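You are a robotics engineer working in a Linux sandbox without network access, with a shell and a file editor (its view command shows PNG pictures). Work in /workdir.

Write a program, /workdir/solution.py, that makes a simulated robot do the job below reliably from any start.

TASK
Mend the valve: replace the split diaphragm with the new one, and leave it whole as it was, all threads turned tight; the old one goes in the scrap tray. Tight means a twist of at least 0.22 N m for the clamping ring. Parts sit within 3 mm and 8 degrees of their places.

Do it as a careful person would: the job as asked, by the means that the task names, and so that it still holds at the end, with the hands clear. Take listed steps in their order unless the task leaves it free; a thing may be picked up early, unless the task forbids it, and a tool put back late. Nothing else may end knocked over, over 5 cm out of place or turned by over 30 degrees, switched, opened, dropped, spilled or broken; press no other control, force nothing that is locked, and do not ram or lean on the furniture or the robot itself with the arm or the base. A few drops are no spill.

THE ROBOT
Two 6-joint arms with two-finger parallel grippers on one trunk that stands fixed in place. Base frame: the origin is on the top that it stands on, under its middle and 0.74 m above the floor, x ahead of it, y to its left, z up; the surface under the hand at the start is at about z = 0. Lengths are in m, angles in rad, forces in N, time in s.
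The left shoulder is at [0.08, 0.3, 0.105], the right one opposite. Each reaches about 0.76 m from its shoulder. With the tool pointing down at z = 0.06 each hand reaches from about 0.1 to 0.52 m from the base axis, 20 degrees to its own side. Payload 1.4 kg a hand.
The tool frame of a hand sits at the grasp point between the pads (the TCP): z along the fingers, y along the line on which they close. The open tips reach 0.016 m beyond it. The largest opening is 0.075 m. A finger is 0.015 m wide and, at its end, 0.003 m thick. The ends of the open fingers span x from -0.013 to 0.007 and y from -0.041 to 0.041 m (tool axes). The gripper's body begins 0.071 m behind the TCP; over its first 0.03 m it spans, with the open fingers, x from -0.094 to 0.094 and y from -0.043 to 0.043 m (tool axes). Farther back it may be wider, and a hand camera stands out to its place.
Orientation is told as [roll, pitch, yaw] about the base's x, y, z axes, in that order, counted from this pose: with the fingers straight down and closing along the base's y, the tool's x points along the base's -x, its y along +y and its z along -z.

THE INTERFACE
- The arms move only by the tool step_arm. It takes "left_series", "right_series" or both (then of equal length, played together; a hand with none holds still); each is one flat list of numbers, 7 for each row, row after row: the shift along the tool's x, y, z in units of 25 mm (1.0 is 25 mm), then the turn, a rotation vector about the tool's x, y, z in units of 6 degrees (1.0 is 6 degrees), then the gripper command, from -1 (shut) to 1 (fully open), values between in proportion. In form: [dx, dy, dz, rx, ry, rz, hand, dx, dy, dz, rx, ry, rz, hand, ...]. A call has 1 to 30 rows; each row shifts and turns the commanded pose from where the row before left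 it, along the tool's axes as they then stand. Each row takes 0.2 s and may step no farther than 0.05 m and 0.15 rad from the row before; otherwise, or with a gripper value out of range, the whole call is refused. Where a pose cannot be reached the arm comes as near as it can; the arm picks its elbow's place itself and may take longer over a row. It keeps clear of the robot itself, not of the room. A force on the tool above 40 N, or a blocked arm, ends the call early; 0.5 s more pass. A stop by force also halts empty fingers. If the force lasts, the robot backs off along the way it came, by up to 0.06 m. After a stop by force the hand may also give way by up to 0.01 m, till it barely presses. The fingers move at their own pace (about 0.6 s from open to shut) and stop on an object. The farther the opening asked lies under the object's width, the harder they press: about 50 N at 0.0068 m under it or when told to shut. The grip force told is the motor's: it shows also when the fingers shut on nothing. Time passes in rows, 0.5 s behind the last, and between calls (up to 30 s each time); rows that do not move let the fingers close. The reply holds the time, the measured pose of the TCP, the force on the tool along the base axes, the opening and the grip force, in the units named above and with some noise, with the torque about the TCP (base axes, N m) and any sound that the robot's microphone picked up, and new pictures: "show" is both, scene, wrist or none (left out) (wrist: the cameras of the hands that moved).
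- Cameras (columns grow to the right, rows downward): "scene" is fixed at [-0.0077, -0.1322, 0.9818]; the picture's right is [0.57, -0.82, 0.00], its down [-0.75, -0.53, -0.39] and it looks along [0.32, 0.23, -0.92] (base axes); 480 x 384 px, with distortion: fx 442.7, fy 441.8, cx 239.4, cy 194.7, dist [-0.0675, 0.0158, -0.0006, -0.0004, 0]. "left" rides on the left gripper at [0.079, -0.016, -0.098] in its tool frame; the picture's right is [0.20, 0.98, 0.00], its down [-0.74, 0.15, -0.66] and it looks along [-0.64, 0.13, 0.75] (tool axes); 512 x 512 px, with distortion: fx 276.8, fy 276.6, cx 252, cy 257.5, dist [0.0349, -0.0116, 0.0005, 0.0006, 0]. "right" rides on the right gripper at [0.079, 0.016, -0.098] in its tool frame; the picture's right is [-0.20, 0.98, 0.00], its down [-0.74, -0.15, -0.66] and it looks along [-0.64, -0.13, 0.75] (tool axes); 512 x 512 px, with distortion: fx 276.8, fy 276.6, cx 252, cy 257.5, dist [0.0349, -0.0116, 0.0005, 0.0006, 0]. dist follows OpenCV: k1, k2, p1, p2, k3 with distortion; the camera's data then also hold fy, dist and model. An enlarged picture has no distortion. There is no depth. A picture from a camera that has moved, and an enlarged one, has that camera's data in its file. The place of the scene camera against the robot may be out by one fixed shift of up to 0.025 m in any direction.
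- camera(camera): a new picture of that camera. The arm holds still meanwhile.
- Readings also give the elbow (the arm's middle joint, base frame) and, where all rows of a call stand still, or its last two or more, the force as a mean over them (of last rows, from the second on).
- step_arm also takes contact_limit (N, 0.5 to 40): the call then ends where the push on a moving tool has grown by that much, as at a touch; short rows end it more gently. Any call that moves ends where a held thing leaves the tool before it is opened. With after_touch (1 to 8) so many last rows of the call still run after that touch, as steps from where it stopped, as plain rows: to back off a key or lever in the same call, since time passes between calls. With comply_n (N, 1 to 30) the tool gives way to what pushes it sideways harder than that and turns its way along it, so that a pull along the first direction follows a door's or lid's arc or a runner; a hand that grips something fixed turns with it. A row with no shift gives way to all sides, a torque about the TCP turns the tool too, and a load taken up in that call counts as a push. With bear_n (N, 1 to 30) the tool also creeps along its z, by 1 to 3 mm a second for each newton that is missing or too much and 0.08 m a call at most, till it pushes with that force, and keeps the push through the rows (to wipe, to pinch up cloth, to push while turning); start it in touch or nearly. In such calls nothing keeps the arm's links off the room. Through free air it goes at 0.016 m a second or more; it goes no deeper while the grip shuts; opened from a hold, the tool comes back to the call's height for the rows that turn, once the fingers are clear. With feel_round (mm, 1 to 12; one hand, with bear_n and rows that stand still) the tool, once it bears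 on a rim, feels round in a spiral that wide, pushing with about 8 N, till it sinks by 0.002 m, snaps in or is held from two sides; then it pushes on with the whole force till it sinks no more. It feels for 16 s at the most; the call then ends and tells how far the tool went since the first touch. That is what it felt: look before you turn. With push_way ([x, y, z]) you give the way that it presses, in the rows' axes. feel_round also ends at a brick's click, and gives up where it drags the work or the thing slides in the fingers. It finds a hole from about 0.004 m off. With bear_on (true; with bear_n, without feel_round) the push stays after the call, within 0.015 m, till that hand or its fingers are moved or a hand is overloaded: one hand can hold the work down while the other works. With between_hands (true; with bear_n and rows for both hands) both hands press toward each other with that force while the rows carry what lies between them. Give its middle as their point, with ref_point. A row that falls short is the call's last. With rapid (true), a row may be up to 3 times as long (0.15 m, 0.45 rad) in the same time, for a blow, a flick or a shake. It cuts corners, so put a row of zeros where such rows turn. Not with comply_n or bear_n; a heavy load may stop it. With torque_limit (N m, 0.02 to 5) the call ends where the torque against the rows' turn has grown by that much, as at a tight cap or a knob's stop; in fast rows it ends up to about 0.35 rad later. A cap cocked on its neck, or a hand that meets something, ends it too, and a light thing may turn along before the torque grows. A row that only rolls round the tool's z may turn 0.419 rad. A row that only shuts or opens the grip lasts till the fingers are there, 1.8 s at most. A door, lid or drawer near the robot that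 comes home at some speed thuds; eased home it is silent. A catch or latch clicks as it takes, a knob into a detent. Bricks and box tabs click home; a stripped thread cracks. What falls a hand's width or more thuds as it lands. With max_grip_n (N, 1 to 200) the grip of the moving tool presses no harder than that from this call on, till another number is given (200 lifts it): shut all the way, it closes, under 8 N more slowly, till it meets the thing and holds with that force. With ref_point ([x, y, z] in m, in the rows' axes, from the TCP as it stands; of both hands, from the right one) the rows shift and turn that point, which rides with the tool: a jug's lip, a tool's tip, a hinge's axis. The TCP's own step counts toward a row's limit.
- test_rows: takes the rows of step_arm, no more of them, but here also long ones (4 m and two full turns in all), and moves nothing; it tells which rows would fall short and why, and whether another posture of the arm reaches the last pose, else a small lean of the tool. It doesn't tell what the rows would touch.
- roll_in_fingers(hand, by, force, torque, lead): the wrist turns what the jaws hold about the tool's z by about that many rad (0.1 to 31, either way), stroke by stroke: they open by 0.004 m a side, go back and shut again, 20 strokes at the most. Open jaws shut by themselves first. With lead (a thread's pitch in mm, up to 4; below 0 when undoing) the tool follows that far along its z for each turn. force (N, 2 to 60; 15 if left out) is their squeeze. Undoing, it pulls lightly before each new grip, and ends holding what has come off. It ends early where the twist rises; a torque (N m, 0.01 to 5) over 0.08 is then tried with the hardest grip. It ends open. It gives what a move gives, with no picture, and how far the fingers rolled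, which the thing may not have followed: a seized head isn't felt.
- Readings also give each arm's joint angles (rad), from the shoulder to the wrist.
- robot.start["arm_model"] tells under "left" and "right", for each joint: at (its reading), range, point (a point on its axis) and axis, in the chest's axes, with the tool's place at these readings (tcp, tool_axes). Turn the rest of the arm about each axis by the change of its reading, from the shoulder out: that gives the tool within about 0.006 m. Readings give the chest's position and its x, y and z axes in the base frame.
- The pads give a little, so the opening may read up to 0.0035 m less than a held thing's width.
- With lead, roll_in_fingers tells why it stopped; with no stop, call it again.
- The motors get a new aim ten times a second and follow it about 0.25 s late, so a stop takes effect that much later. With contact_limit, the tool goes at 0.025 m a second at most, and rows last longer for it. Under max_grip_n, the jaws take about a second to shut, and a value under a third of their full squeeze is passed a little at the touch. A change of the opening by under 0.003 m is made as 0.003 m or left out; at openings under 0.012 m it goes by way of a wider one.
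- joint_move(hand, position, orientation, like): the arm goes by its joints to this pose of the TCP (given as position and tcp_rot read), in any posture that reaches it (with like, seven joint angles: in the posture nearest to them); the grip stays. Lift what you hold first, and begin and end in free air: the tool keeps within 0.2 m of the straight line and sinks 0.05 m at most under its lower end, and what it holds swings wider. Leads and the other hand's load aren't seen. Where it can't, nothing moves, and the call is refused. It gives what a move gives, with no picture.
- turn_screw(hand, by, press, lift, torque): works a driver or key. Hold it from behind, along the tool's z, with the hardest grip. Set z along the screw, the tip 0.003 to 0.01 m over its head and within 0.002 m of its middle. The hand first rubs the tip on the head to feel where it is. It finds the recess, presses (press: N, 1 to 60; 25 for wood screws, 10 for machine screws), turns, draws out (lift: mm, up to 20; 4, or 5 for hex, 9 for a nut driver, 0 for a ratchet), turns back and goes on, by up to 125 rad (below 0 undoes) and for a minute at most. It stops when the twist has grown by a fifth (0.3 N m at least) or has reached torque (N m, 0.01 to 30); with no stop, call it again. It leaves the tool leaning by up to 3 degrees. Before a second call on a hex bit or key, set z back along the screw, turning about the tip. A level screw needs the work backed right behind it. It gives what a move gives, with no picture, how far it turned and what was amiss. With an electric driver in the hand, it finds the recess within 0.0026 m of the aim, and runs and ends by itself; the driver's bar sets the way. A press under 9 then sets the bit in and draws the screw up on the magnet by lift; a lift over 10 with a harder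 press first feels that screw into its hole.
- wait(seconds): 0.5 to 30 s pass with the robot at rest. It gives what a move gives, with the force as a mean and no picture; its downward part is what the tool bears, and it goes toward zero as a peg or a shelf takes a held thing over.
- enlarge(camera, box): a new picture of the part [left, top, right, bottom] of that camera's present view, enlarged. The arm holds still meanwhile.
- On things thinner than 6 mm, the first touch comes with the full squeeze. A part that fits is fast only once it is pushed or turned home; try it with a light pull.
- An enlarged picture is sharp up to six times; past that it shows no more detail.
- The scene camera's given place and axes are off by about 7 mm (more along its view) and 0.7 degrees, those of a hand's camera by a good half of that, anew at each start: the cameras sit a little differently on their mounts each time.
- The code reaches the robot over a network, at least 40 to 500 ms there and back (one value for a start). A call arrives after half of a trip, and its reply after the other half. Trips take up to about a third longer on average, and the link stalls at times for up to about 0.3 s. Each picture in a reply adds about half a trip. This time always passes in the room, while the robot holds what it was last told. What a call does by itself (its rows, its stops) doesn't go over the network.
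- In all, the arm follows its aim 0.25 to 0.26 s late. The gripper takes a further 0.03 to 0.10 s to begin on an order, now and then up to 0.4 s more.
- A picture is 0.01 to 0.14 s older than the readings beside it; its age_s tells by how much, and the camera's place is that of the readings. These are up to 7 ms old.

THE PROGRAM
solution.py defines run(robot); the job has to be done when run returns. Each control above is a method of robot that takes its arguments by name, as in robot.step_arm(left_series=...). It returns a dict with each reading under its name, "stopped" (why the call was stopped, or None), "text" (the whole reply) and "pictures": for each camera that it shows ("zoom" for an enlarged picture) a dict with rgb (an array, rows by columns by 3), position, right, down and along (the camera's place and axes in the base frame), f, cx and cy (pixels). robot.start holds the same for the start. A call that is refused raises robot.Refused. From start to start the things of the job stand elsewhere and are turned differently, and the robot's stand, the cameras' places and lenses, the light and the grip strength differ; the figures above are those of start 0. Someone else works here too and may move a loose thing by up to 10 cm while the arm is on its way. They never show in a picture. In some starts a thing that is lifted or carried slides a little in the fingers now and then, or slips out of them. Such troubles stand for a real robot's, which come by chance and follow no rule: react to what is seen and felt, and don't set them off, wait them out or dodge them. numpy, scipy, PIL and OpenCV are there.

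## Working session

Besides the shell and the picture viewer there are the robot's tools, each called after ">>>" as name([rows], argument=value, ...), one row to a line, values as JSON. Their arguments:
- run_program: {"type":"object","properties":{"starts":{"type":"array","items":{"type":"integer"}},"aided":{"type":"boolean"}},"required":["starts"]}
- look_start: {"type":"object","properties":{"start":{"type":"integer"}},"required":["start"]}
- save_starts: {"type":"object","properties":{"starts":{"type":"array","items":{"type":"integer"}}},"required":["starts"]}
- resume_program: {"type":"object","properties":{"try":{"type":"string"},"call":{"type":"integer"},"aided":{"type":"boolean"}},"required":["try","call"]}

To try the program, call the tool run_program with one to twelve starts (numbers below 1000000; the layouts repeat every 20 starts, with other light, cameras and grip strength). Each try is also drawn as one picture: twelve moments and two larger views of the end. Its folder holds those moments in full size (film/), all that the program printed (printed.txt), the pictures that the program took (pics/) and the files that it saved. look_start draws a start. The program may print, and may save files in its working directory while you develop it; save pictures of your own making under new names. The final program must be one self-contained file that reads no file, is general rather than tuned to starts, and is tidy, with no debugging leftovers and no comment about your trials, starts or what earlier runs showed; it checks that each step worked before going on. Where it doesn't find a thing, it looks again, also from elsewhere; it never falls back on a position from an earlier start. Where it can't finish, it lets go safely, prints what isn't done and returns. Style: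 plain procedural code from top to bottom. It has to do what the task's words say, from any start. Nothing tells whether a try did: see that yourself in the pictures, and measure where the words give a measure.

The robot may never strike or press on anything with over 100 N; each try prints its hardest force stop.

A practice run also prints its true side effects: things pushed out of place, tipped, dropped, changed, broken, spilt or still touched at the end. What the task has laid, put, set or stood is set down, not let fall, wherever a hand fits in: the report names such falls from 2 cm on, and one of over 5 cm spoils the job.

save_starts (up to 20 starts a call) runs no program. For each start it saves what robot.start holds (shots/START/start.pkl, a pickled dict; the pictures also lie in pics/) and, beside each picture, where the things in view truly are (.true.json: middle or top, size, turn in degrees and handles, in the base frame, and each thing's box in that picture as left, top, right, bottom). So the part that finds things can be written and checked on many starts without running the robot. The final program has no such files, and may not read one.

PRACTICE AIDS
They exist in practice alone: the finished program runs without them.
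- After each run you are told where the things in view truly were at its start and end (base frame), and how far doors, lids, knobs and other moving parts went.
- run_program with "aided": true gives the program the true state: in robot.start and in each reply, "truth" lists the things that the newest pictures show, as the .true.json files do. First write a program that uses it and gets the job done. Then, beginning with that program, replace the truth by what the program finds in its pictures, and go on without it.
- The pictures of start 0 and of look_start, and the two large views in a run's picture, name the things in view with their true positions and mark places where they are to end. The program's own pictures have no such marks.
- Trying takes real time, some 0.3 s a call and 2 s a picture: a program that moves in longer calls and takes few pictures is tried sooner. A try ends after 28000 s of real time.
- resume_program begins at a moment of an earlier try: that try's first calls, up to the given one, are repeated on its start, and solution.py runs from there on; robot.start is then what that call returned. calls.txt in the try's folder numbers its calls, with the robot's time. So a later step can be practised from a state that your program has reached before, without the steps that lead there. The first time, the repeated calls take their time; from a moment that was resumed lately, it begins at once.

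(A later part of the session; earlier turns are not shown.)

```bash
cd /workdir && cat src/f_job.py | head -330
```

```text
# ---------------------------------------------------------------- carrying

PLUMB = np.cos(0.2)           # a part whose axis is steeper than this stands, upright or upside down
PLAY = 0.018                  # how much wider than a part the fingers open


def stack_top(job, but=None):
    return max([BODY_TOP] + [part.seat + part.height for part in job.stack if part is not but])


def obstacles(job, but=None):
    """Upright posts that stand for the things on the top: x, y, radius and height of each."""
    posts = [[*job.valve[:2, 3], 0.026, stack_top(job)]]
    posts += [[*apply(job.valve, [x, 0, 0])[:2], 0.02, 0.041] for x in (-0.052, -0.038, 0.038, 0.052)]
    for part in loose_parts(job):
        points, middle = apply(part.pose, part.model.hull), middle_of(part, part.pose)[:2]
        posts += [[*middle, norm(points[:, :2] - middle, axis=1).max(), points[:, 2].max()]] * (part is not but)
    for T, size, _, rim in platforms(job):
        posts += [[x, y, 0.003, rim] for x, y, _ in CELLS[np.abs(depth_inside(T, size, CELLS) - 0.003) < CELL / 4]]
    return np.array(posts)


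def clearance(T, opening, posts, floor):
    """How far the hand at T keeps from the posts and, but for its fingertips, from the floor."""
    points = apply(T, hand_points(opening))
    beside = norm(points[:, None, :2] - posts[:, :2], axis=2) - posts[:, 2]
    return min(np.maximum(beside, points[:, 2:] - posts[:, 3] + 0.004).min(), points[16:, 2].min() - floor + 0.002)


def clear_height(job, start, end):
    """How high the tool's tip has to be on the way between two points. A stretched arm sways more."""
    arm, posts = job.arm, obstacles(job)
    places = np.linspace(polar(arm, start), polar(arm, end), 20)
    way = np.array([from_polar(arm, *place) for place in places])
    near = norm(way[:, None, :2] - posts[:, :2], axis=2).min(0) < 0.13
    spare = 0.04 if places[:, 0].max() > 0.5 else 0.025 if job.held is None else 0.015
    return max([0.085 if places[:, 0].min() < 0.18 else SCRAP_TOP, *posts[near, 3]]) + spare


def raised(job, T, height):
    """The pose T, raised until the pads or what they hold, and the rest of the hand, are at that height."""
    load = [] if job.held is None else [apply(job.held.held, job.held.model.hull)]
    points = np.vstack([PAD, hand_points(0.05)[16:], *load])
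    return shift(z=max(0, height - apply(T, points)[:, 2].min())) @ T


def travel(job, T):
    """Go up as far as needed and across to T, or to the place over it where the way is clear."""
    arm = job.arm
    now = tool_pose(arm)
    height = clear_height(job, apply(now, arm.tip), apply(T, arm.tip))
    if raised(job, now, height)[2, 3] > now[2, 3] + 0.004:
        move(arm, reachable(arm, raised(job, now, height)), speed=0.08)
    if not (over_valve(job, T) and over_valve(job, now)):
        arm.bias = job.bias
    move(arm, reachable(arm, raised(job, T, height)), speed=0.2)


def grip_pose(job, part, T, offset, lean):
    """The tool's pose for a part at T. A fallen part is taken from its top end, and a standing coil across its lug."""
    if abs(T[2, 2]) < PLUMB:
        yaw = np.arctan2(-T[1, 2], -T[0, 2])
    else:
        yaw = yaw_of(T) + part.side if part is job.coil else bearing_of(job.arm, T)
    grip = hand_pose(apply(T, (part.grip if T[2, 2] > -0.8 else part.height - part.grip) * UP), yaw + offset, lean)
    spare = apply(grip, hand_points(0)[:8])[:, 2].min() - bottom_of(part, T)
    return shift(z=max(0, 0.001 - spare)) @ grip


def grip_options(job, part, T):
    """Turns and leans of the hand, the better ones first. The hand leans as nearly as it can with a fallen part."""
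    small, leans = np.array([0, -1, 1, -2, 2, -3, 3]) * 0.1, np.arange(0.9, -0.95, -0.1)
    offsets = [*small, *(small + np.pi)] if part is job.coil else [*small, *(small[1:] * 5)]
    if T[2, 2] > PLUMB:
        return [(offset, lean) for offset in offsets for lean in LEANS]
    if T[2, 2] < -PLUMB:
        return [(offset, lean) for lean in sorted(leans, key=lambda lean: -abs(lean + 0.01)) for offset in offsets]
    return [option for offset in (0, 0.3, -0.3) for lean in sorted(leans[:14], key=lambda lean: abs(lean - tilt_of(T)))
            for option in [(offset, lean), (offset + np.pi, 0.2 - lean)]]


def choose_grip(job, part, T):
    """A turn and a lean of the hand with which it gets at the part at T, and if may be in the valve too, or None."""
    arm, seat, posts, options = job.arm, seat_of(job, part), obstacles(job, part), []
    over_seat = shift(z=stack_top(job, part) + 0.015 - part.seat) @ seat
    for offset, lean in grip_options(job, part, T):
        grip = grip_pose(job, part, T, offset, lean)
        room = 1 if in_valve(job, part) else clearance(grip, part.width + PLAY, posts, bottom_of(part, T))
        if room > -0.004 and within_reach(arm, grip, shift(z=0.04) @ grip):
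            later = [grip_pose(job, part, place, offset * (part is job.coil), lean + slack)
                     for place in (seat, over_seat) for slack in (-0.04, 0.04)]
            fits = T[2, 2] < PLUMB or within_reach(arm, *later)
            if fits and room > part.room:
                return offset, lean
            options.append((min(room, part.room) + 0.003 * fits, -len(options), offset, lean))
    return max(options)[2:] if options else None


def nudge_poses(job, part):
    """The tool's poses before and after a push that takes a loose part toward open ground within easy reach."""
    def worth(way, far):
        point = middle + far * way
        room = (norm(posts[:, :2] - point[:2], axis=1) - posts[:, 2])[posts[:, 3] > floor + 0.004].min()
        return min(room, 0.06) - 0.5 * max(0.04, abs(polar(arm, point)[0] - 0.3))

    arm, posts, floor = job.arm, obstacles(job, part), bottom_of(part, part.pose)
    points, middle = apply(part.pose, part.model.hull), np.r_[middle_of(part, part.pose)[:2], floor + 0.014]
    ways = [way for way in spokes(24) if min(worth(way, 0.015) + 0.003, worth(way, 0.03)) > worth(way, 0)]
    for least, way in product((0.003, -0.004), sorted(ways, key=lambda way: -worth(way, 0.03))):
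        behind = middle - (((middle - points) @ way).max() + 0.012) * way
        for roll, lean in product((0, 0.8, -0.8, 1.6, -1.6), (0.1, 0.4, -0.2)):
            poses = [hand_pose(behind + far * way, polar(arm, middle)[1] + roll, lean) for far in (0, 0.02, 0.04)]
            if min(clearance(T, 0, posts, floor) for T in poses) > least and within_reach(arm, *poses):
                return poses[0], poses[-1]
    raise Mishap("the hand cannot get at it")


def nudge(job, part):
    """Push a part out of a place in which the hand cannot grip it."""
    arm, (start, end) = job.arm, nudge_poses(job, part)
    set_fingers(arm, 0, 10)
    travel(job, start)
    if descend(arm, start, step=0.012) < 0.004:
        move(arm, end, speed=0.02, free=False)
        part.pose = shift(*0.7 * (end - start)[:3, 3]) @ part.pose
    travel(job, tool_pose(arm))


def between_pads(held):
    """A part's pose in the tool frame, once the pads have squared and centred it."""
    pinch = apply(held, apply(inv(held), PAD)[2] * UP)
    return shift(y=-pinch[1]) @ turn_about(pinch, np.cross([0, held[1, 2], 0], held[:3, 2])) @ held


def take(job, part):
    """Grip a part, in the valve or wherever it rests, and lift it clear."""
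    arm = job.arm
    found, fitted = find(job, part), in_valve(job, part)
    if not fitted:
        check_neighbours(job, part)
    option = choose_grip(job, part, found)
    if option is None:
        if not fitted:
            nudge(job, part)
        raise Mishap("the hand could not get at it")
    grip = grip_pose(job, part, found, *option)
    over = shift(z=top_of(part, found) + 0.018 - apply(grip, PAD)[2])
    arm.opening = part.width + PLAY + (0.01 if part is job.coil and found[2, 2] < PLUMB else 0.0)
    travel(job, over @ grip)
    if fitted:
        measure_valve(job)
    move(arm, over @ grip, speed=0.06)
    T = measure_part(job, part)
    if T[:3, 2] @ found[:3, 2] < 0.9:
        raise Mishap("it rests in another way than it seemed")
    grip = grip_pose(job, part, T, *option)
    settle(arm, over @ grip, 0.001)
    if descend(arm, grip, step=0.012) > 0.004:
        part.room += 0.005
        raise Mishap("the fingers met something on the way down")
    settle(arm, grip, 0.0008)
    set_fingers(arm, 0)
    if not holds(arm, part) or arm.width > part.width + (0.003 if T[2, 2] > PLUMB else 0.012):
        raise Mishap("the fingers did not close on it")
    part.held = between_pads(inv(tool_pose(arm)) @ T)
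    job.held, arm.tip = part, part.held[:3, 3]
    job.stack = [other for other in job.stack if other is not part]
    lift(job, max(0.025, stack_top(job) + 0.015 - T[2, 3] if fitted else 0))
    measure_held(job)


def lift(job, height):
    """Draw the held part straight up, and pull harder if it clings."""
    arm = job.arm
    up = shift(z=height) @ tool_pose(arm)
    for more in (0, 0.01, 0.02):
        move(arm, reachable(arm, shift(z=more) @ up), speed=0.04, free=False)
        if tool_pose(arm)[2, 3] > up[2, 3] - 0.012:
            return
    let_go(job)
    raise Mishap("it does not come free")


def note_released(job, height):
    """Note that the held part has come to rest, at that height or in the valve."""
    part = job.held
    T = pose_of(job, part)
    part.pose = resting(part, come_to_rest(part, T), np.r_[middle_of(part, T)[:2], height])
    job.held, job.arm.tip = None, PAD
    if over_valve(job, T):
        job.stack.append(part)
        part.pose[2, 3] = np.clip(height, part.seat, part.seat + 0.009)


def let_go(job):
    """Open the fingers round the held part and draw them up."""
    arm, part = job.arm, job.held
    relax(arm)
    note_released(job, bottom_of(part, pose_of(job, part)))
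    set_fingers(arm, arm.width + 0.016)
    move(arm, reachable(arm, raised(job, tool_pose(arm), top_of(part, part.pose) + 0.02)), speed=0.06)


def free_spots(job):
    """Places in the tray that are clear of everything else, the roomier ones first."""
    depth = depth_inside(job.tray, TRAY_SIZE, CELLS)
    taken = cv2.morphologyEx(np.uint8((job.warmth < -0.9) & (depth > 0.015)), cv2.MORPH_OPEN, np.ones((3, 3)))
    room = cv2.distanceTransform(1 - taken, cv2.DIST_L2, 5) * CELL + 0.025
    for point in [middle_of(part, part.pose) for part in loose_parts(job)] + job.blocked:
        room = np.minimum(room, norm(CELLS[..., :2] - point[:2], axis=2))
    distance = norm(CELLS[..., :2] - job.arm.points[0, :2], axis=2)
    away = norm(CELLS - job.valve[:3, 3], axis=2)
    worth = np.minimum(room, 0.085) + np.minimum(depth, 0.045) + 0.5 * np.minimum(away, 0.15) - 0.03 * away
    usable, spots = (depth > 0.03) & (room > 0.055) & (distance > 0.19) & (distance < 0.39), []
    while usable.any():
        spots.append(CELLS[usable][worth[usable].argmax()])
        usable &= norm(CELLS - spots[-1], axis=2) > 0.03
    return [spot + TRAY_FLOOR * UP for spot in spots]


def parking_pose(job):
    """The tool's pose that sets the held part down in the tray: upright if the hand can lean that far, or else lying.

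    Where there is room, the part is placed so that it is easy to take next time.
    """
    def free(T):
        room = clearance(T, part.width + PLAY, posts, TRAY_FLOOR)
        return room > 0.006 and within_reach(job.arm, T, shift(z=0.04) @ T)

    part, posts, spots, awkward = job.held, obstacles(job), free_spots(job), []
    axis = DOWN @ part.held[:3, 2]
    tilt = np.arctan2(-axis[0], axis[2])
    leans = [np.sign(tilt) * (rest + askew) - tilt
             for rest in part.tilts for askew in np.arange(0, 0.3 if rest else 0.5, 0.08)]
    for lean in [lean for lean in leans if abs(lean) < 1]:
        pose = hand_pose(np.zeros(3), 0, lean) @ part.held
        handy = -yaw_of(grip_pose(job, part, pose, 0, 0)) if part is job.coil or not upright(pose) else 0
        rolls = sorted([wrap(handy), *np.arange(-2, 2.1, 0.4)], key=lambda roll: abs(wrap(roll - handy)))
        for roll, spot in product(rolls, spots):
            T = resting(part, spin(polar(job.arm, spot)[1] + roll) @ pose, spot)
            if free(T @ inv(part.held)):
                if upright(T) or free(grip_pose(job, part, T, 0, 0.81)):
                    return T @ inv(part.held)
                awkward.append(T @ inv(part.held))
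    if not awkward:
        raise Mishap("there is no room in the tray")
    return awkward[0]


def park(job):
    """Set the held part down in the tray."""
    arm, part, T = job.arm, job.held, parking_pose(job)
    for _ in range(3):
        travel(job, reachable(arm, raised(job, T, 0.07)))
        map_top(job, look(job))
        measure_held(job)
        planned, T = T, parking_pose(job)
        if norm(T[:3, 3] - planned[:3, 3]) < 0.03:
            break
    set_down(job, T)
    measure_part(job, part)


def set_down(job, T):
    """Bring the tool to T, feel for the floor and let the held part go."""
    travel(job, T)
    move(job.arm, shift(z=0.018) @ T, speed=0.08)
    if descend(job.arm, T, beyond=0.016, step=0.005) > 0.011:
        job.blocked.append(T[:3, 3])
        raise Mishap("something is in the way")
    let_go(job)


def discard(job):
    """Set the held part down in the scrap tray, as far in as the arm reaches."""
    arm, part = job.arm, job.held
    travel(job, hover(arm, job.scrap[:3, 3] + 0.1 * UP))
    map_top(job, look(job))
    scrap = find_rectangle(job.redness, SCRAP_SIZE)
    if scrap is None:
        survey(job)
        raise Mishap("the scrap tray was not where it had been")
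    job.scrap = scrap
    measure_held(job)
    points = CELLS[depth_inside(job.scrap, SCRAP_SIZE, CELLS) > 0.036]
    distance, bearing, _ = min((polar(arm, point) for point in points), key=lambda place: abs(place[0] - 0.4))
    spot = from_polar(arm, distance, bearing, TRAY_FLOOR)
    for lean, roll in [*product((0.1, 0.2, 0.3, 0.4, 0.5), [0]), *product((0.5, 0.6, 0.7, 0.8), [1.5])]:
        T = resting(part, hand_pose(spot, bearing, lean, roll) @ part.held, spot) @ inv(part.held)
        if within_reach(arm, T, shift(z=0.04) @ T):
            return set_down(job, T)
    raise Trouble("the scrap tray is out of reach")


def seating_pose(job):
    """The tool's pose that has the held part on its seat: the coil turned as it was, any other part as is handy."""
    part = job.held
    seat = seat_of(job, part)
    tool = seat @ inv(part.held)
    return tool if part is job.coil else turn_about(seat[:3, 3], (bearing_of(job.arm, seat) - yaw_of(tool)) * UP) @ tool


def snap_on(arm):
    """Push the held cap down, harder and harder, until it is heard to snap."""
    for force in (12, 16, 20, 25):
        if "snap" not in arm.heard:
            bear(arm, force)
    return "snap" in arm.heard


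def put_on(job):
    """Lower the held part onto its seat in the valve. The ring stays proud on its thread, and the cap on its catch."""
    arm, part = job.arm, job.held
    entry = shift(z=stack_top(job) - part.seat + 0.005)
    proud = 0.007 if part is job.ring else 0.003 if part is job.cap else 0.0
    for x, y in [(0, 0), (0, 0), (1, 0), (-1, 0), (0, 1), (0, -1)]:
        travel(job, seating_pose(job))
        measure_held(job)
        measure_valve(job)
        T, arm.heard = shift(0.001 * x, 0.001 * y) @ seating_pose(job), ""
        move(arm, entry @ T, speed=0.04)
        settle(arm, entry @ T, 0.0005)
        if descend(arm, T, beyond=0.007) < proud + 0.003 and (part is not job.cap or snap_on(arm)):
            let_go(job)
            return check_seated(job, part, 0.007 if part is job.ring else 0.0)
        relax(arm)
    raise Mishap("it does not go onto its seat")


def check_seated(job, part, proud=0.0):
```

```bash
cd /workdir && cat src/f_job.py | tail -n +331
```

```text
    """Make sure that a part sits centred, level and low enough in the valve, and the coil turned as it was."""
    measure_valve(job)
    off = inv(seat_of(job, part)) @ measure_part(job, part)
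    turned = part is job.coil and abs(yaw_of(off)) > 0.09
    if norm(off[:2, 3]) > 0.0025 or off[2, 3] > proud + 0.003 or tilt_of(off) > 0.1 or turned:
        raise Mishap("it does not sit in its place")


def take_off(job, part):
    """Take a part off the valve and set it down in the tray."""
    if job.held is not part:
        take(job, part)
    park(job)


def scrap_old(job):
    """Take the split diaphragm to the scrap tray, until it is seen in there."""
    for _ in range(4):
        if job.held is None and not in_valve(job, job.old):
            if depth_inside(job.scrap, SCRAP_SIZE, middle_of(job.old, find(job, job.old))) > 0.005:
                return
        if job.held is None:
            take(job, job.old)
        discard(job)
    raise Mishap("it does not stay in the scrap tray")


def install(job, part):
    """Put a part on the valve. One that has fallen, or is held the wrong way round, is first stood in the tray."""
    for _ in range(8):
        if job.held is not part:
            take(job, part)
        T = seating_pose(job)
        if T[2, 2] < -0.87 and within_reach(job.arm, T, shift(z=stack_top(job) - part.seat + 0.005) @ T, margin=0.02):
            return put_on(job)
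        park(job)
    raise Mishap("it could not be stood up")


# ---------------------------------------------------------------- the ring's thread

STROKE = 2.8
TIGHT = 0.22


def round_ring(job, roll):
    """The upright tool pose whose own axis is the ring's."""
    point = apply(job.valve, (job.ring.seat + 0.02) * UP)
    return frame(turn([0, 0, bearing_of(job.arm, job.valve) + roll]) @ DOWN, point)


def approach_ring(job):
    arm = job.arm
    arm.opening = job.ring.width + 0.014
    travel(job, hover(arm, apply(job.valve, 0.13 * UP)))
    measure_valve(job)
    move(arm, hover(arm, apply(job.valve, 0.085 * UP)), speed=0.06)
    measure_valve(job)
    if descend(arm, round_ring(job, 0), step=0.012) > 0.004:
        raise Mishap("the fingers met something on the way down")


def grip_ring(job, roll, force):
    arm = job.arm
    move(arm, round_ring(job, roll))
    settle(arm, round_ring(job, roll), 0.0008)
    set_fingers(arm, 0, force)
    if abs(arm.width - job.ring.width) > 0.003:
        raise Mishap("the fingers did not close on the ring")


def release_ring(job):
    relax(job.arm)
    set_fingers(job.arm, job.ring.width + 0.014)


def leave_ring(job):
    arm = job.arm
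    move(arm, round_ring(job, 0))
    move(arm, hover(arm, apply(job.valve, 0.085 * UP)), speed=0.06)


def twist_of(arm, readings=4):
    """The twist with which the hand turns what it holds clockwise, as a mean of several readings."""
    replies = [arm.reply] + [arm.robot.wait(seconds=0.5) for _ in range(readings - 1)]
    return np.mean([reply[arm.hand + "_wrist_torque"][2] for reply in replies])


def unscrew_ring(job):
    """Turn the ring back, until a light pull lifts it."""
    arm = job.arm
    approach_ring(job)
    for _ in range(14):
        grip_ring(job, -STROKE / 2, 200)
        move(arm, shift(z=0.002) @ tool_pose(arm) @ spin(-STROKE), free=False)
        turned = tool_pose(arm)
        move(arm, shift(z=0.0075) @ turned, speed=0.03, free=False)
        free = tool_pose(arm)[2, 3] - turned[2, 3] > 0.003
        if free:
            descend(arm, turned, beyond=0.008, step=0.005)
        release_ring(job)
        if free:
            return leave_ring(job)
    raise Mishap("the ring does not come off its thread")


def run_ring_down(job, friction):
    """Turn the ring on in a light grip, which slips when the ring comes to its seat."""
    arm = job.arm
    for _ in range(14):
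        grip_ring(job, STROKE / 2, 15)
        start = shift(z=-0.004) @ tool_pose(arm)
        for angle in np.linspace(0, STROKE, 6)[1:]:
            move(arm, start @ spin(angle), free=False)
            if twist_of(arm, 1) > friction + 0.07 and twist_of(arm) > friction + 0.09:
                return release_ring(job)
        release_ring(job)
    raise Mishap("the ring does not take to its thread")


def tighten_ring(job):
    """Run the ring down, and turn it tight in a hard grip. Where it then stands askew or too high, undo it again."""
    arm = job.arm
    if not in_valve(job, job.ring):
        install(job, job.ring)
    approach_ring(job)
    move(arm, round_ring(job, -0.5))
    friction = twist_of(arm)
    run_ring_down(job, friction)
    grip_ring(job, STROKE / 2, 200)
    for twist in np.arange(0.3, 0.9, 0.03):
        bear(arm, twist=twist)
        reached = twist_of(arm) - friction
        if reached > 1.5 * TIGHT:
            break
    release_ring(job)
    leave_ring(job)
    if reached < 1.2 * TIGHT:
        raise Mishap("the ring does not get tight")
    try:
        check_seated(job, job.ring)
    except Mishap:
        unscrew_ring(job)
        take(job, job.ring)
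        raise
    print(f"The ring was turned tight with {reached:.2f} N m.")


# ---------------------------------------------------------------- the job

def make_room(job):
    """Draw the right hand back, out of the left one's way."""
    other = new_arm(job.arm.robot, "right")
    move(other, hand_pose([0.25, -0.46, 0.125], -0.7, 0.1), speed=0.2)


def note_coil(job):
    """Note which way the coil is turned, to put it back so, and from which side the hand gets at it."""
    T = find(job, job.coil)
    job.coil.yaw = yaw_of(inv(job.valve) @ T)
    if abs(wrap(yaw_of(T) + job.coil.side - bearing_of(job.arm, T))) > 2.2:
        job.coil.side = -job.coil.side


def check_all(job):
    """Look the mended valve over, and draw the hand back."""
    arm = job.arm
    travel(job, hover(arm, apply(job.valve, LOOK_HEIGHT * UP)))
    for part in (job.coil, job.cap):
        check_seated(job, part)
    travel(job, hover(arm, from_polar(arm, 0.3, 0.2, LOOK_HEIGHT)))


def recover(job):
    """After a mishap: note a part that has slipped out, let go of what is not lifted, and get clear."""
    arm = job.arm
    relax(arm)
    if job.held is not None and not holds(arm, job.held):
        note_released(job, on_floor(job, pose_of(job, job.held)[:3, 3])[2])
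    if job.held is None and arm.opening == 0:
        set_fingers(arm, arm.width + 0.016)
    if job.valve is not None:
        travel(job, tool_pose(arm))


def attempt(job, title, step, *arguments):
    """Do a step, and do it again after a mishap."""
    for count in range(10):
        try:
            if count:
                recover(job)
            return step(job, *arguments)
        except (Mishap, job.arm.robot.Refused) as mishap:
            print(f"Trying to {title}: {mishap}")
    raise Trouble("it went wrong too often")


def give_up(job):
    """Set down what the hand holds, in the tray or else right where it is, and get clear."""
    arm = job.arm
    for _ in range(3):
        try:
            recover(job)
            if job.held is None:
                return
            park(job)
        except (Mishap, Trouble, arm.robot.Refused) as mishap:
            print("Trying to let go:", mishap)
    if job.held is not None:
        with suppress(Mishap, arm.robot.Refused):
            descend(arm, shift(z=-bottom_of(job.held, pose_of(job, job.held))) @ tool_pose(arm), beyond=0.01)
            let_go(job)


def list_steps(job):
    return [("draw the right hand back", make_room),
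            ("calibrate the hand's camera", calibrate_camera),
            ("find the valve", find_valve),
            ("note how the coil is turned", note_coil),
            ("find the trays", survey),
            ("find the new diaphragm", find, job.new),
            ("take the cap off", take_off, job.cap),
            ("take the coil off", take_off, job.coil),
            ("unscrew the ring", unscrew_ring),
            ("take the ring off", take_off, job.ring),
            ("take the core tube off", take_off, job.tube),
            ("put the split diaphragm in the scrap tray", scrap_old),
            ("put the new diaphragm in", install, job.new),
            ("put the core tube on", install, job.tube),
            ("put the ring on", install, job.ring),
            ("turn the ring tight", tighten_ring),
            ("put the coil on", install, job.coil),
            ("put the cap on", install, job.cap),
            ("look the valve over", check_all)]


def run(robot):
    job = new_job(robot)
    steps = list_steps(job)
    for done, step in enumerate(steps):
        try:
            attempt(job, *step)
        except Trouble as trouble:
            give_up(job)
            print(f"Stopped, because {trouble}. Not done: " + "; ".join(title for title, *_ in steps[done:]) + ".")
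            return
    print("The valve is mended.")
```

```bash
cd /workdir && ls runs | tail -8 && ls runs/048* && sed -n 1,80p runs/048*/log.txt | cut -c1-260; cat tail.py
```

```text
046_start153
046_start154
046_start155
046_start156
046_start157
046_start158
047_start149
048_start149
c0.pkl
calls.txt
end.pkl
f065.jpg
f065.pkl
f066.jpg
f066.pkl
f067.jpg
f067.pkl
f068.jpg
f068.pkl
f069.jpg
f069.pkl
f070.jpg
f070.pkl
f071.jpg
f071.pkl
film
film.png
log.txt
pics
printed.txt
solution.py
== 0 exp call 235 real 0
    move travel<check_on err=[ 1.  -0.5  0.3] n=236 t=497 tip=[377.  336.7  95.3] F=[-0.11, -0.09, -1.01] Tz=-0.01 w=75.0 pull=[  4 -19 -22  15  -2   0]
    move travel<check_on err=[-1.2  0.4  0. ] n=237 t=501 tip=[240.6   2.8 100. ] F=[-1.05, 1.62, -0.91] Tz=-0.02 w=75.0 pull=[ 10  22 -34  22   9   9]
  fit 65 n=238 closely<measure_valve share=1.00 at=[240.4   1.4  -0.1] tilt=0.002 off=[-1.4 -1.  -0.1  1.1 -1.5 -3.9]
  fit 66 n=239 measure_part<check_on share=0.89 at=[242.1   1.3  42.7] tilt=0.004 off=[ 0.2 -1.   0.7  2.8  3.3 -0. ]
    move travel<take err=[ 1.2 -2.1  1.9] n=240 t=504 tip=[243.3  -0.8  96.9] F=[-0.48, 1.07, -0.38] Tz=0.0 w=27.8 pull=[ 12  23 -23   0  12  10]
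  fit 67 n=241 closely<measure_valve share=1.00 at=[241.8   2.2   0.1] tilt=0.002 off=[-0.  -0.2  0.1 -1.7 -0.8  0.1]
    move take<exp err=[-0.7  1.4 -1.3] n=242 t=506 tip=[241.4   2.7  87.5] F=[0.36, 0.06, 0.77] Tz=-0.02 w=27.8 pull=[10 14  6 -2  9  9]
  fit 68 n=243 measure_part<take share=0.90 at=[241.5   1.9  43.6] tilt=0.004 off=[-0.3 -0.4  1.6  2.2  3.6 -0. ]
    move settle<take err=[ 0.5 -1.7  1.7] n=244 t=508 tip=[242.1   0.2  91.3] F=[-0.72, 2.16, -1.14] Tz=-0.01 w=27.8 pull=[  9  14 -19  15  -7   8]
    move settle<take err=[-0.6  1.1 -0.9] n=245 t=509 tip=[241.    3.   88.6] F=[0.77, 0.02, 0.44] Tz=0.0 w=27.8 pull=[ 8 15  6 -5  6  3]
    move settle<take err=[-0.4  0.  -1.1] n=246 t=511 tip=[241.2   1.9  88.5] F=[-0.06, 0.29, 0.45] Tz=0.02 w=27.8 pull=[ 8 14  3 -6 -5  2]
    move descend<take err=[-0.5  0.2 -0.9] n=247 t=512 tip=[241.1   2.1  75.6] F=[0.55, -0.31, 0.63] Tz=0.02 w=27.8 pull=[ 8 14  1 -2  8  2]
    move descend<take err=[-0.8  0.3 -1.3] n=248 t=514 tip=[240.8   2.2  63.2] F=[0.01, -0.04, 0.93] Tz=0.02 w=27.8 pull=[ 6 23 -1  0  7  2]
   descend take<exp [] 0.6 n=248 t=514 tip=[240.8   2.2  63.2] F=[0.01, -0.04, 0.93] Tz=0.02 w=27.8 pull=[ 6 23 -1  0  7  2]
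    move settle<take err=[-0.3 -0.1  0.3] n=249 t=516 tip=[241.3   1.8  62.9] F=[-0.03, 0.04, 0.56] Tz=0.0 w=27.8 pull=[ 7 15 -1 -6 10 -1]
   set_fingers take<exp [0]  n=250 t=517 tip=[241.9   1.8  62.8] F=[0.13, 0.07, 1.03] Tz=0.01 w=9.6 pull=[ 8 14  0 -5  8  0]
    move lift<take err=[ 0.2  0.8 -1.3] n=251 t=520 tip=[242.    2.8  67.2] F=[0.45, 0.34, -1.24] Tz=0.0 w=9.6 pull=[  9 -20 -27  19   7   5]
  fit 69 n=252 measure_held<take share=0.97 at=[242.8   1.7  66.7] tilt=0.003 off=[ 0.8 -1.1 11.5 -2.9 -2.7 -0. ]
   SCRAP [{'centre': [0.256, -0.246, 0.014]}] n=254 t=522 tip=[241.8   3.6  83.7] F=[-0.5, 1.53, -1.18] Tz=0.01 w=9.6 pull=[  8  20 -36  22   4   3] lean 0.09
    move travel<discard err=[-0.9  1.8 -4. ] n=254 t=522 tip=[241.8   3.6  83.7] F=[-0.5, 1.53, -1.18] Tz=0.01 w=9.6 pull=[  8  20 -36  22   4   3]
   SCRAP [{'centre': [0.256, -0.246, 0.014]}] n=256 t=525 tip=[ 235.8 -199.8   94.5] F=[-0.82, 3.11, -1.71] Tz=-0.03 w=9.6 pull=[ 10  39 -55  12  -3  -8] lean 0.44
    move travel<discard err=[-4.  5.  2.] n=256 t=525 tip=[ 235.8 -199.8   94.5] F=[-0.82, 3.11, -1.71] Tz=-0.03 w=9.6 pull=[ 10  39 -55  12  -3  -8]
  fit 70 n=258 measure_held<discard share=0.96 at=[ 235.9 -200.    94.4] tilt=0.337 off=[ 0.1 -0.2 11.9 -0.8 -0.1 -0. ]
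   SCRAP [{'centre': [0.256, -0.246, 0.014]}] n=260 t=530 tip=[ 243.5 -238.6   82.3] F=[-0.13, 1.1, 0.15] Tz=0.01 w=9.6 pull=[  10   94 -133   59   10   -7] lean 0.52
    move travel<set_down err=[-0.7  1.5  8.2] n=260 t=530 tip=[ 243.5 -238.6   82.3] F=[-0.13, 1.1, 0.15] Tz=0.01 w=9.6 pull=[  10   94 -133   59   10   -7]
   SCRAP [{'centre': [0.256, -0.246, 0.014]}] n=262 t=533 tip=[ 240.6 -232.8   13.8] F=[-0.71, 2.18, 1.76] Tz=0.01 w=9.6 pull=[  6  35 -18 -11  10  -7] lean 0.46
    move set_down<discard err=[ -3.7   7.4 -14.3] n=262 t=533 tip=[ 240.6 -232.8   13.8] F=[-0.71, 2.18, 1.76] Tz=0.01 w=9.6 pull=[  6  35 -18 -11  10  -7]
   SCRAP [{'centre': [0.259, -0.253, 0.014]}] n=264 t=535 tip=[ 244.6 -241.    15.5] F=[1.16, -3.06, 1.66] Tz=-0.01 w=9.6 pull=[  7 -15   5 -22  12  -6] lean 0.51
    move descend<set_down err=[ 0.4 -0.8  6.2] n=264 t=535 tip=[ 244.6 -241.    15.5] F=[1.16, -3.06, 1.66] Tz=-0.01 w=9.6 pull=[  7 -15   5 -22  12  -6]
   SCRAP [{'centre': [0.26, -0.255, 0.014]}] n=266 t=537 tip=[ 245.1 -243.9   15.2] F=[0.96, -2.18, 3.56] Tz=-0.01 w=9.6 pull=[  6  -4   7 -14   6   6] lean 0.52
    move descend<set_down err=[ 0.8 -3.7 10.9] n=266 t=537 tip=[ 245.1 -243.9   15.2] F=[0.96, -2.18, 3.56] Tz=-0.01 w=9.6 pull=[  6  -4   7 -14   6   6]
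   descend set_down<discard [] 4.8 n=266 t=537 tip=[ 245.1 -243.9   15.2] F=[0.96, -2.18, 3.56] Tz=-0.01 w=9.6 pull=[  6  -4   7 -14   6   6]
   SCRAP [{'centre': [0.26, -0.255, 0.014]}] n=268 t=538 tip=[ 245.5 -244.4   15.4] F=[-0.34, 0.86, 0.12] Tz=0.0 w=9.6 pull=[  5   9 -28  17   4   3] lean 0.52
   relax let_go<set_down []  n=268 t=538 tip=[ 245.5 -244.4   15.4] F=[-0.34, 0.86, 0.12] Tz=0.0 w=9.6 pull=[  5   9 -28  17   4   3]
   SCRAP [{'centre': [0.26, -0.255, 0.014]}] n=270 t=540 tip=[ 243.4 -238.3   38.2] F=[-0.62, 1.44, -0.49] Tz=0.01 w=25.6 pull=[  5   8 -10  10   5   3] lean 0.53
   set_fingers let_go<set_down [0.025599999999999998]  n=270 t=540 tip=[ 243.4 -238.3   38.2] F=[-0.62, 1.44, -0.49] Tz=0.01 w=25.6 pull=[  5   8 -10  10   5   3]
   SCRAP [{'centre': [0.26, -0.255, 0.014]}] n=272 t=542 tip=[ 242.4 -236.5   53.1] F=[-0.87, 3.45, -0.69] Tz=0.01 w=25.6 pull=[  5  39 -62  43   4   3] lean 0.53
    move let_go<set_down err=[-1.   1.8 -3.6] n=272 t=542 tip=[ 242.4 -236.5   53.1] F=[-0.87, 3.45, -0.69] Tz=0.01 w=25.6 pull=[  5  39 -62  43   4   3]
   SCRAP [{'centre': [0.26, -0.255, 0.014]}] n=274 t=544 tip=[ 242.3 -234.9   76.4] F=[-1.02, 2.85, -0.95] Tz=0.03 w=74.6 pull=[  5  38 -46  32   5   6] lean 0.52
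    move travel<check_on err=[-0.1  1.6 -0.2] n=274 t=544 tip=[ 242.3 -234.9   76.4] F=[-1.02, 2.85, -0.95] Tz=0.03 w=74.6 pull=[  5  38 -46  32   5   6]
   SCRAP [{'centre': [0.26, -0.255, 0.014]}] n=276 t=546 tip=[ 231.8 -202.3   91. ] F=[-0.39, 0.96, -0.75] Tz=-0.01 w=74.6 pull=[  6  14 -22  26   3   7] lean 0.39
    move travel<check_on err=[ 1.2 -1.2 -5.7] n=276 t=546 tip=[ 231.8 -202.3   91. ] F=[-0.39, 0.96, -0.75] Tz=-0.01 w=74.6 pull=[  6  14 -22  26   3   7]
  fit 71 n=277 measure_part<check_on share=0.92 at=[ 247.7 -247.     9.1] tilt=0.007 off=[ 4.1 -8.   0.4 -6.7 -0.7 -0. ]
scrap believed [ 257.5 -260.     0. ] 1.9000000000000001
end call 277
  PRINT 277 calls 277 real 36

# ======== development tail
import sys,pickle,os,traceback,time
sys.path.insert(0,'/workdir')
np.set_printoptions(precision=4,suppress=True,linewidth=200,legacy='1.25')
exec(open('/workdir/draw.py').read())
DEV=SimpleNamespace(n=0,k=0,log=None,depth=0,job=None,stage='',truth={})
def say(*a):
    print(*a,file=DEV.log,flush=True)
_print=print
def print(*a,**k):
    if 'file' not in k: _print('  PRINT',DEV.n,*a,file=DEV.log,flush=True)
    _print(*a,**k)
class Proxy:
    def __init__(s,robot): s._r=robot;s.start=robot.start;s.Refused=robot.Refused
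    def __getattr__(s,name):
        f=getattr(s._r,name)
        def g(**kw):
            DEV.n+=1;r=f(**kw)
            odd={k:v for k,v in r.items() if not k.startswith(('left_','right_','chest','left joints','right joints')) and k not in('text','clock','pictures','truth','taken') and v is not None and 'times;' not in k}
            if odd: say(f'    [{DEV.n} {name}]',str(odd)[:300])
            for t in r.get('truth') or []: DEV.truth[t['name']]=t
            return r
        return g
def mm(x): return np.round(np.asarray(x)*1000,1)
def caller(k=2):
    f=sys._getframe(k);n=[]
    while f and len(n)<2 and f.f_code.co_name!='run':
        if not f.f_code.co_name.startswith(('<','w_')): n.append(f.f_code.co_name)
        f=f.f_back
    return '<'.join(n)
def state(arm):
    r=arm.reply;h=arm.hand
    return f"n={DEV.n} t={r['clock']:.0f} tip={mm(apply(tool_pose(arm),arm.tip))} F={r.get(h+'_mean force',r[h+'_wrist_force'])} Tz={r[h+'_wrist_torque'][2]} w={mm(arm.width)} pull={np.round((arm.aim-arm.q)*1000).astype(int)}"
def wrap_fit(f):
    def w_fit(view,model,start,*a,**k):
        DEV.depth+=1
        try: res=f(view,model,start,*a,**k);T,share=res[:2]
        finally: DEV.depth-=1
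        if DEV.depth==0:
            DEV.k+=1;g=start if not isinstance(start,list) else start[0];c=caller()
            say(f'  fit {DEV.k} n={DEV.n} {c} share={share:.2f} at={mm(T[:3,3])} tilt={tilt_of(T):.3f} off={mm(difference(g,T))}')
            cv2.imwrite(f"f{DEV.k:03d}.jpg",draw(view,getattr(model,"model",model),T,f'{DEV.k} {DEV.stage.replace("the ","")[-14:]} {c.split("<")[0][:13]} {share:.2f}'))
            if KEEP: pickle.dump(dict(png=cv2.imencode('.png',view.lens['rgb'])[1],lens={a:b for a,b in view.lens.items() if a!='rgb'},white=DEV.job.white,pose=view.pose,screens=view.screens,T=T,guess=g,stage=DEV.stage,by=c,share=share,truth=dict(DEV.truth),valve=DEV.job.valve,mount=DEV.job.mount),open(f'f{DEV.k:03d}.pkl','wb'))
        return res
    return w_fit
fit=wrap_fit(fit);locate=wrap_fit(locate);recognise=wrap_fit(recognise)
_move=move
def move(arm,T,*a,**k):
    _move(arm,T,*a,**k)
    say(f'    move {caller()} err={mm(apply(tool_pose(arm),arm.tip)-apply(T,arm.tip))}',state(arm))
def wrap_state(f):
    def w_state(arm,*a,**k):
        r=f(arm,*a,**k);say(f'   {f.__name__} {caller()}',[x for x in a if np.isscalar(x)],'' if r is None else mm(r),state(arm));return r
    return w_state
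for _n in ('set_fingers','bear','relax','descend'): globals()[_n]=wrap_state(globals()[_n])
_twist=twist_of
def twist_of(arm,*a):
    t=_twist(arm,*a);say(f'   twist {t:.3f} roll={arm.q[5]:.3f}',state(arm));return t
def keep(job,part,T,name):
    view=look(job,part.model,T,0.02);DEV.k+=1
    cv2.imwrite(f'f{DEV.k:03d}.jpg',draw(view,None,None,f'{DEV.k} {name}'))
    pickle.dump(dict(png=cv2.imencode('.png',view.lens['rgb'])[1],lens={a:b for a,b in view.lens.items() if a!='rgb'},white=DEV.job.white,pose=view.pose,screens=view.screens,T=T,guess=T,stage=name,by='keep',share=0,truth=dict(DEV.truth),valve=DEV.job.valve,mount=DEV.job.mount),open(f'f{DEV.k:03d}.pkl','wb'))
def refresh(job,rb):
    fresh=new_job(rb)
    for k,v in vars(fresh.arm).items(): vars(job.arm).setdefault(k,v)
    for k,v in vars(fresh).items(): vars(job).setdefault(k,v)
    for n in 'cap coil ring tube old new'.split():
        p=getattr(job,n);vars(p).update({k:v for k,v in vars(getattr(fresh,n)).items() if k not in('pose','held','yaw') and not (k=='side' and hasattr(p,k))})
        if np.isscalar(p.pose): p.pose=None
def checkpoint(job,name):
    rb=job.arm.robot;job.arm.robot=None;pickle.dump((DEV.n,DEV.k,job),open(name,'wb'));job.arm.robot=rb
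def run(robot):
    DEV.log=open('log.txt','w');rb=Proxy(robot)
    if RESUME: DEV.n,DEV.k,job=pickle.load(open(RESUME,'rb'));job.arm.robot=rb;refresh(job,SimpleNamespace(start=pickle.load(open('/workdir/shots/0/start.pkl','rb'))))
    else: job=new_job(rb)
    DEV.job=job;t0=time.time()
    for i,(name,step,*args) in enumerate(list_steps(job)):
        if i<FIRST or i>LAST: continue
        DEV.stage=name;checkpoint(job,f'c{i}.pkl');say(f'== {i} {name} call {DEV.n} real {time.time()-t0:.0f}')
        try: attempt(job,name,step,*args)
        except Exception as e:
            say(traceback.format_exc());print('FAILED',i,name,repr(e));break
    checkpoint(job,'end.pkl');say('end call',DEV.n);print('calls',DEV.n,'real',round(time.time()-t0))
```

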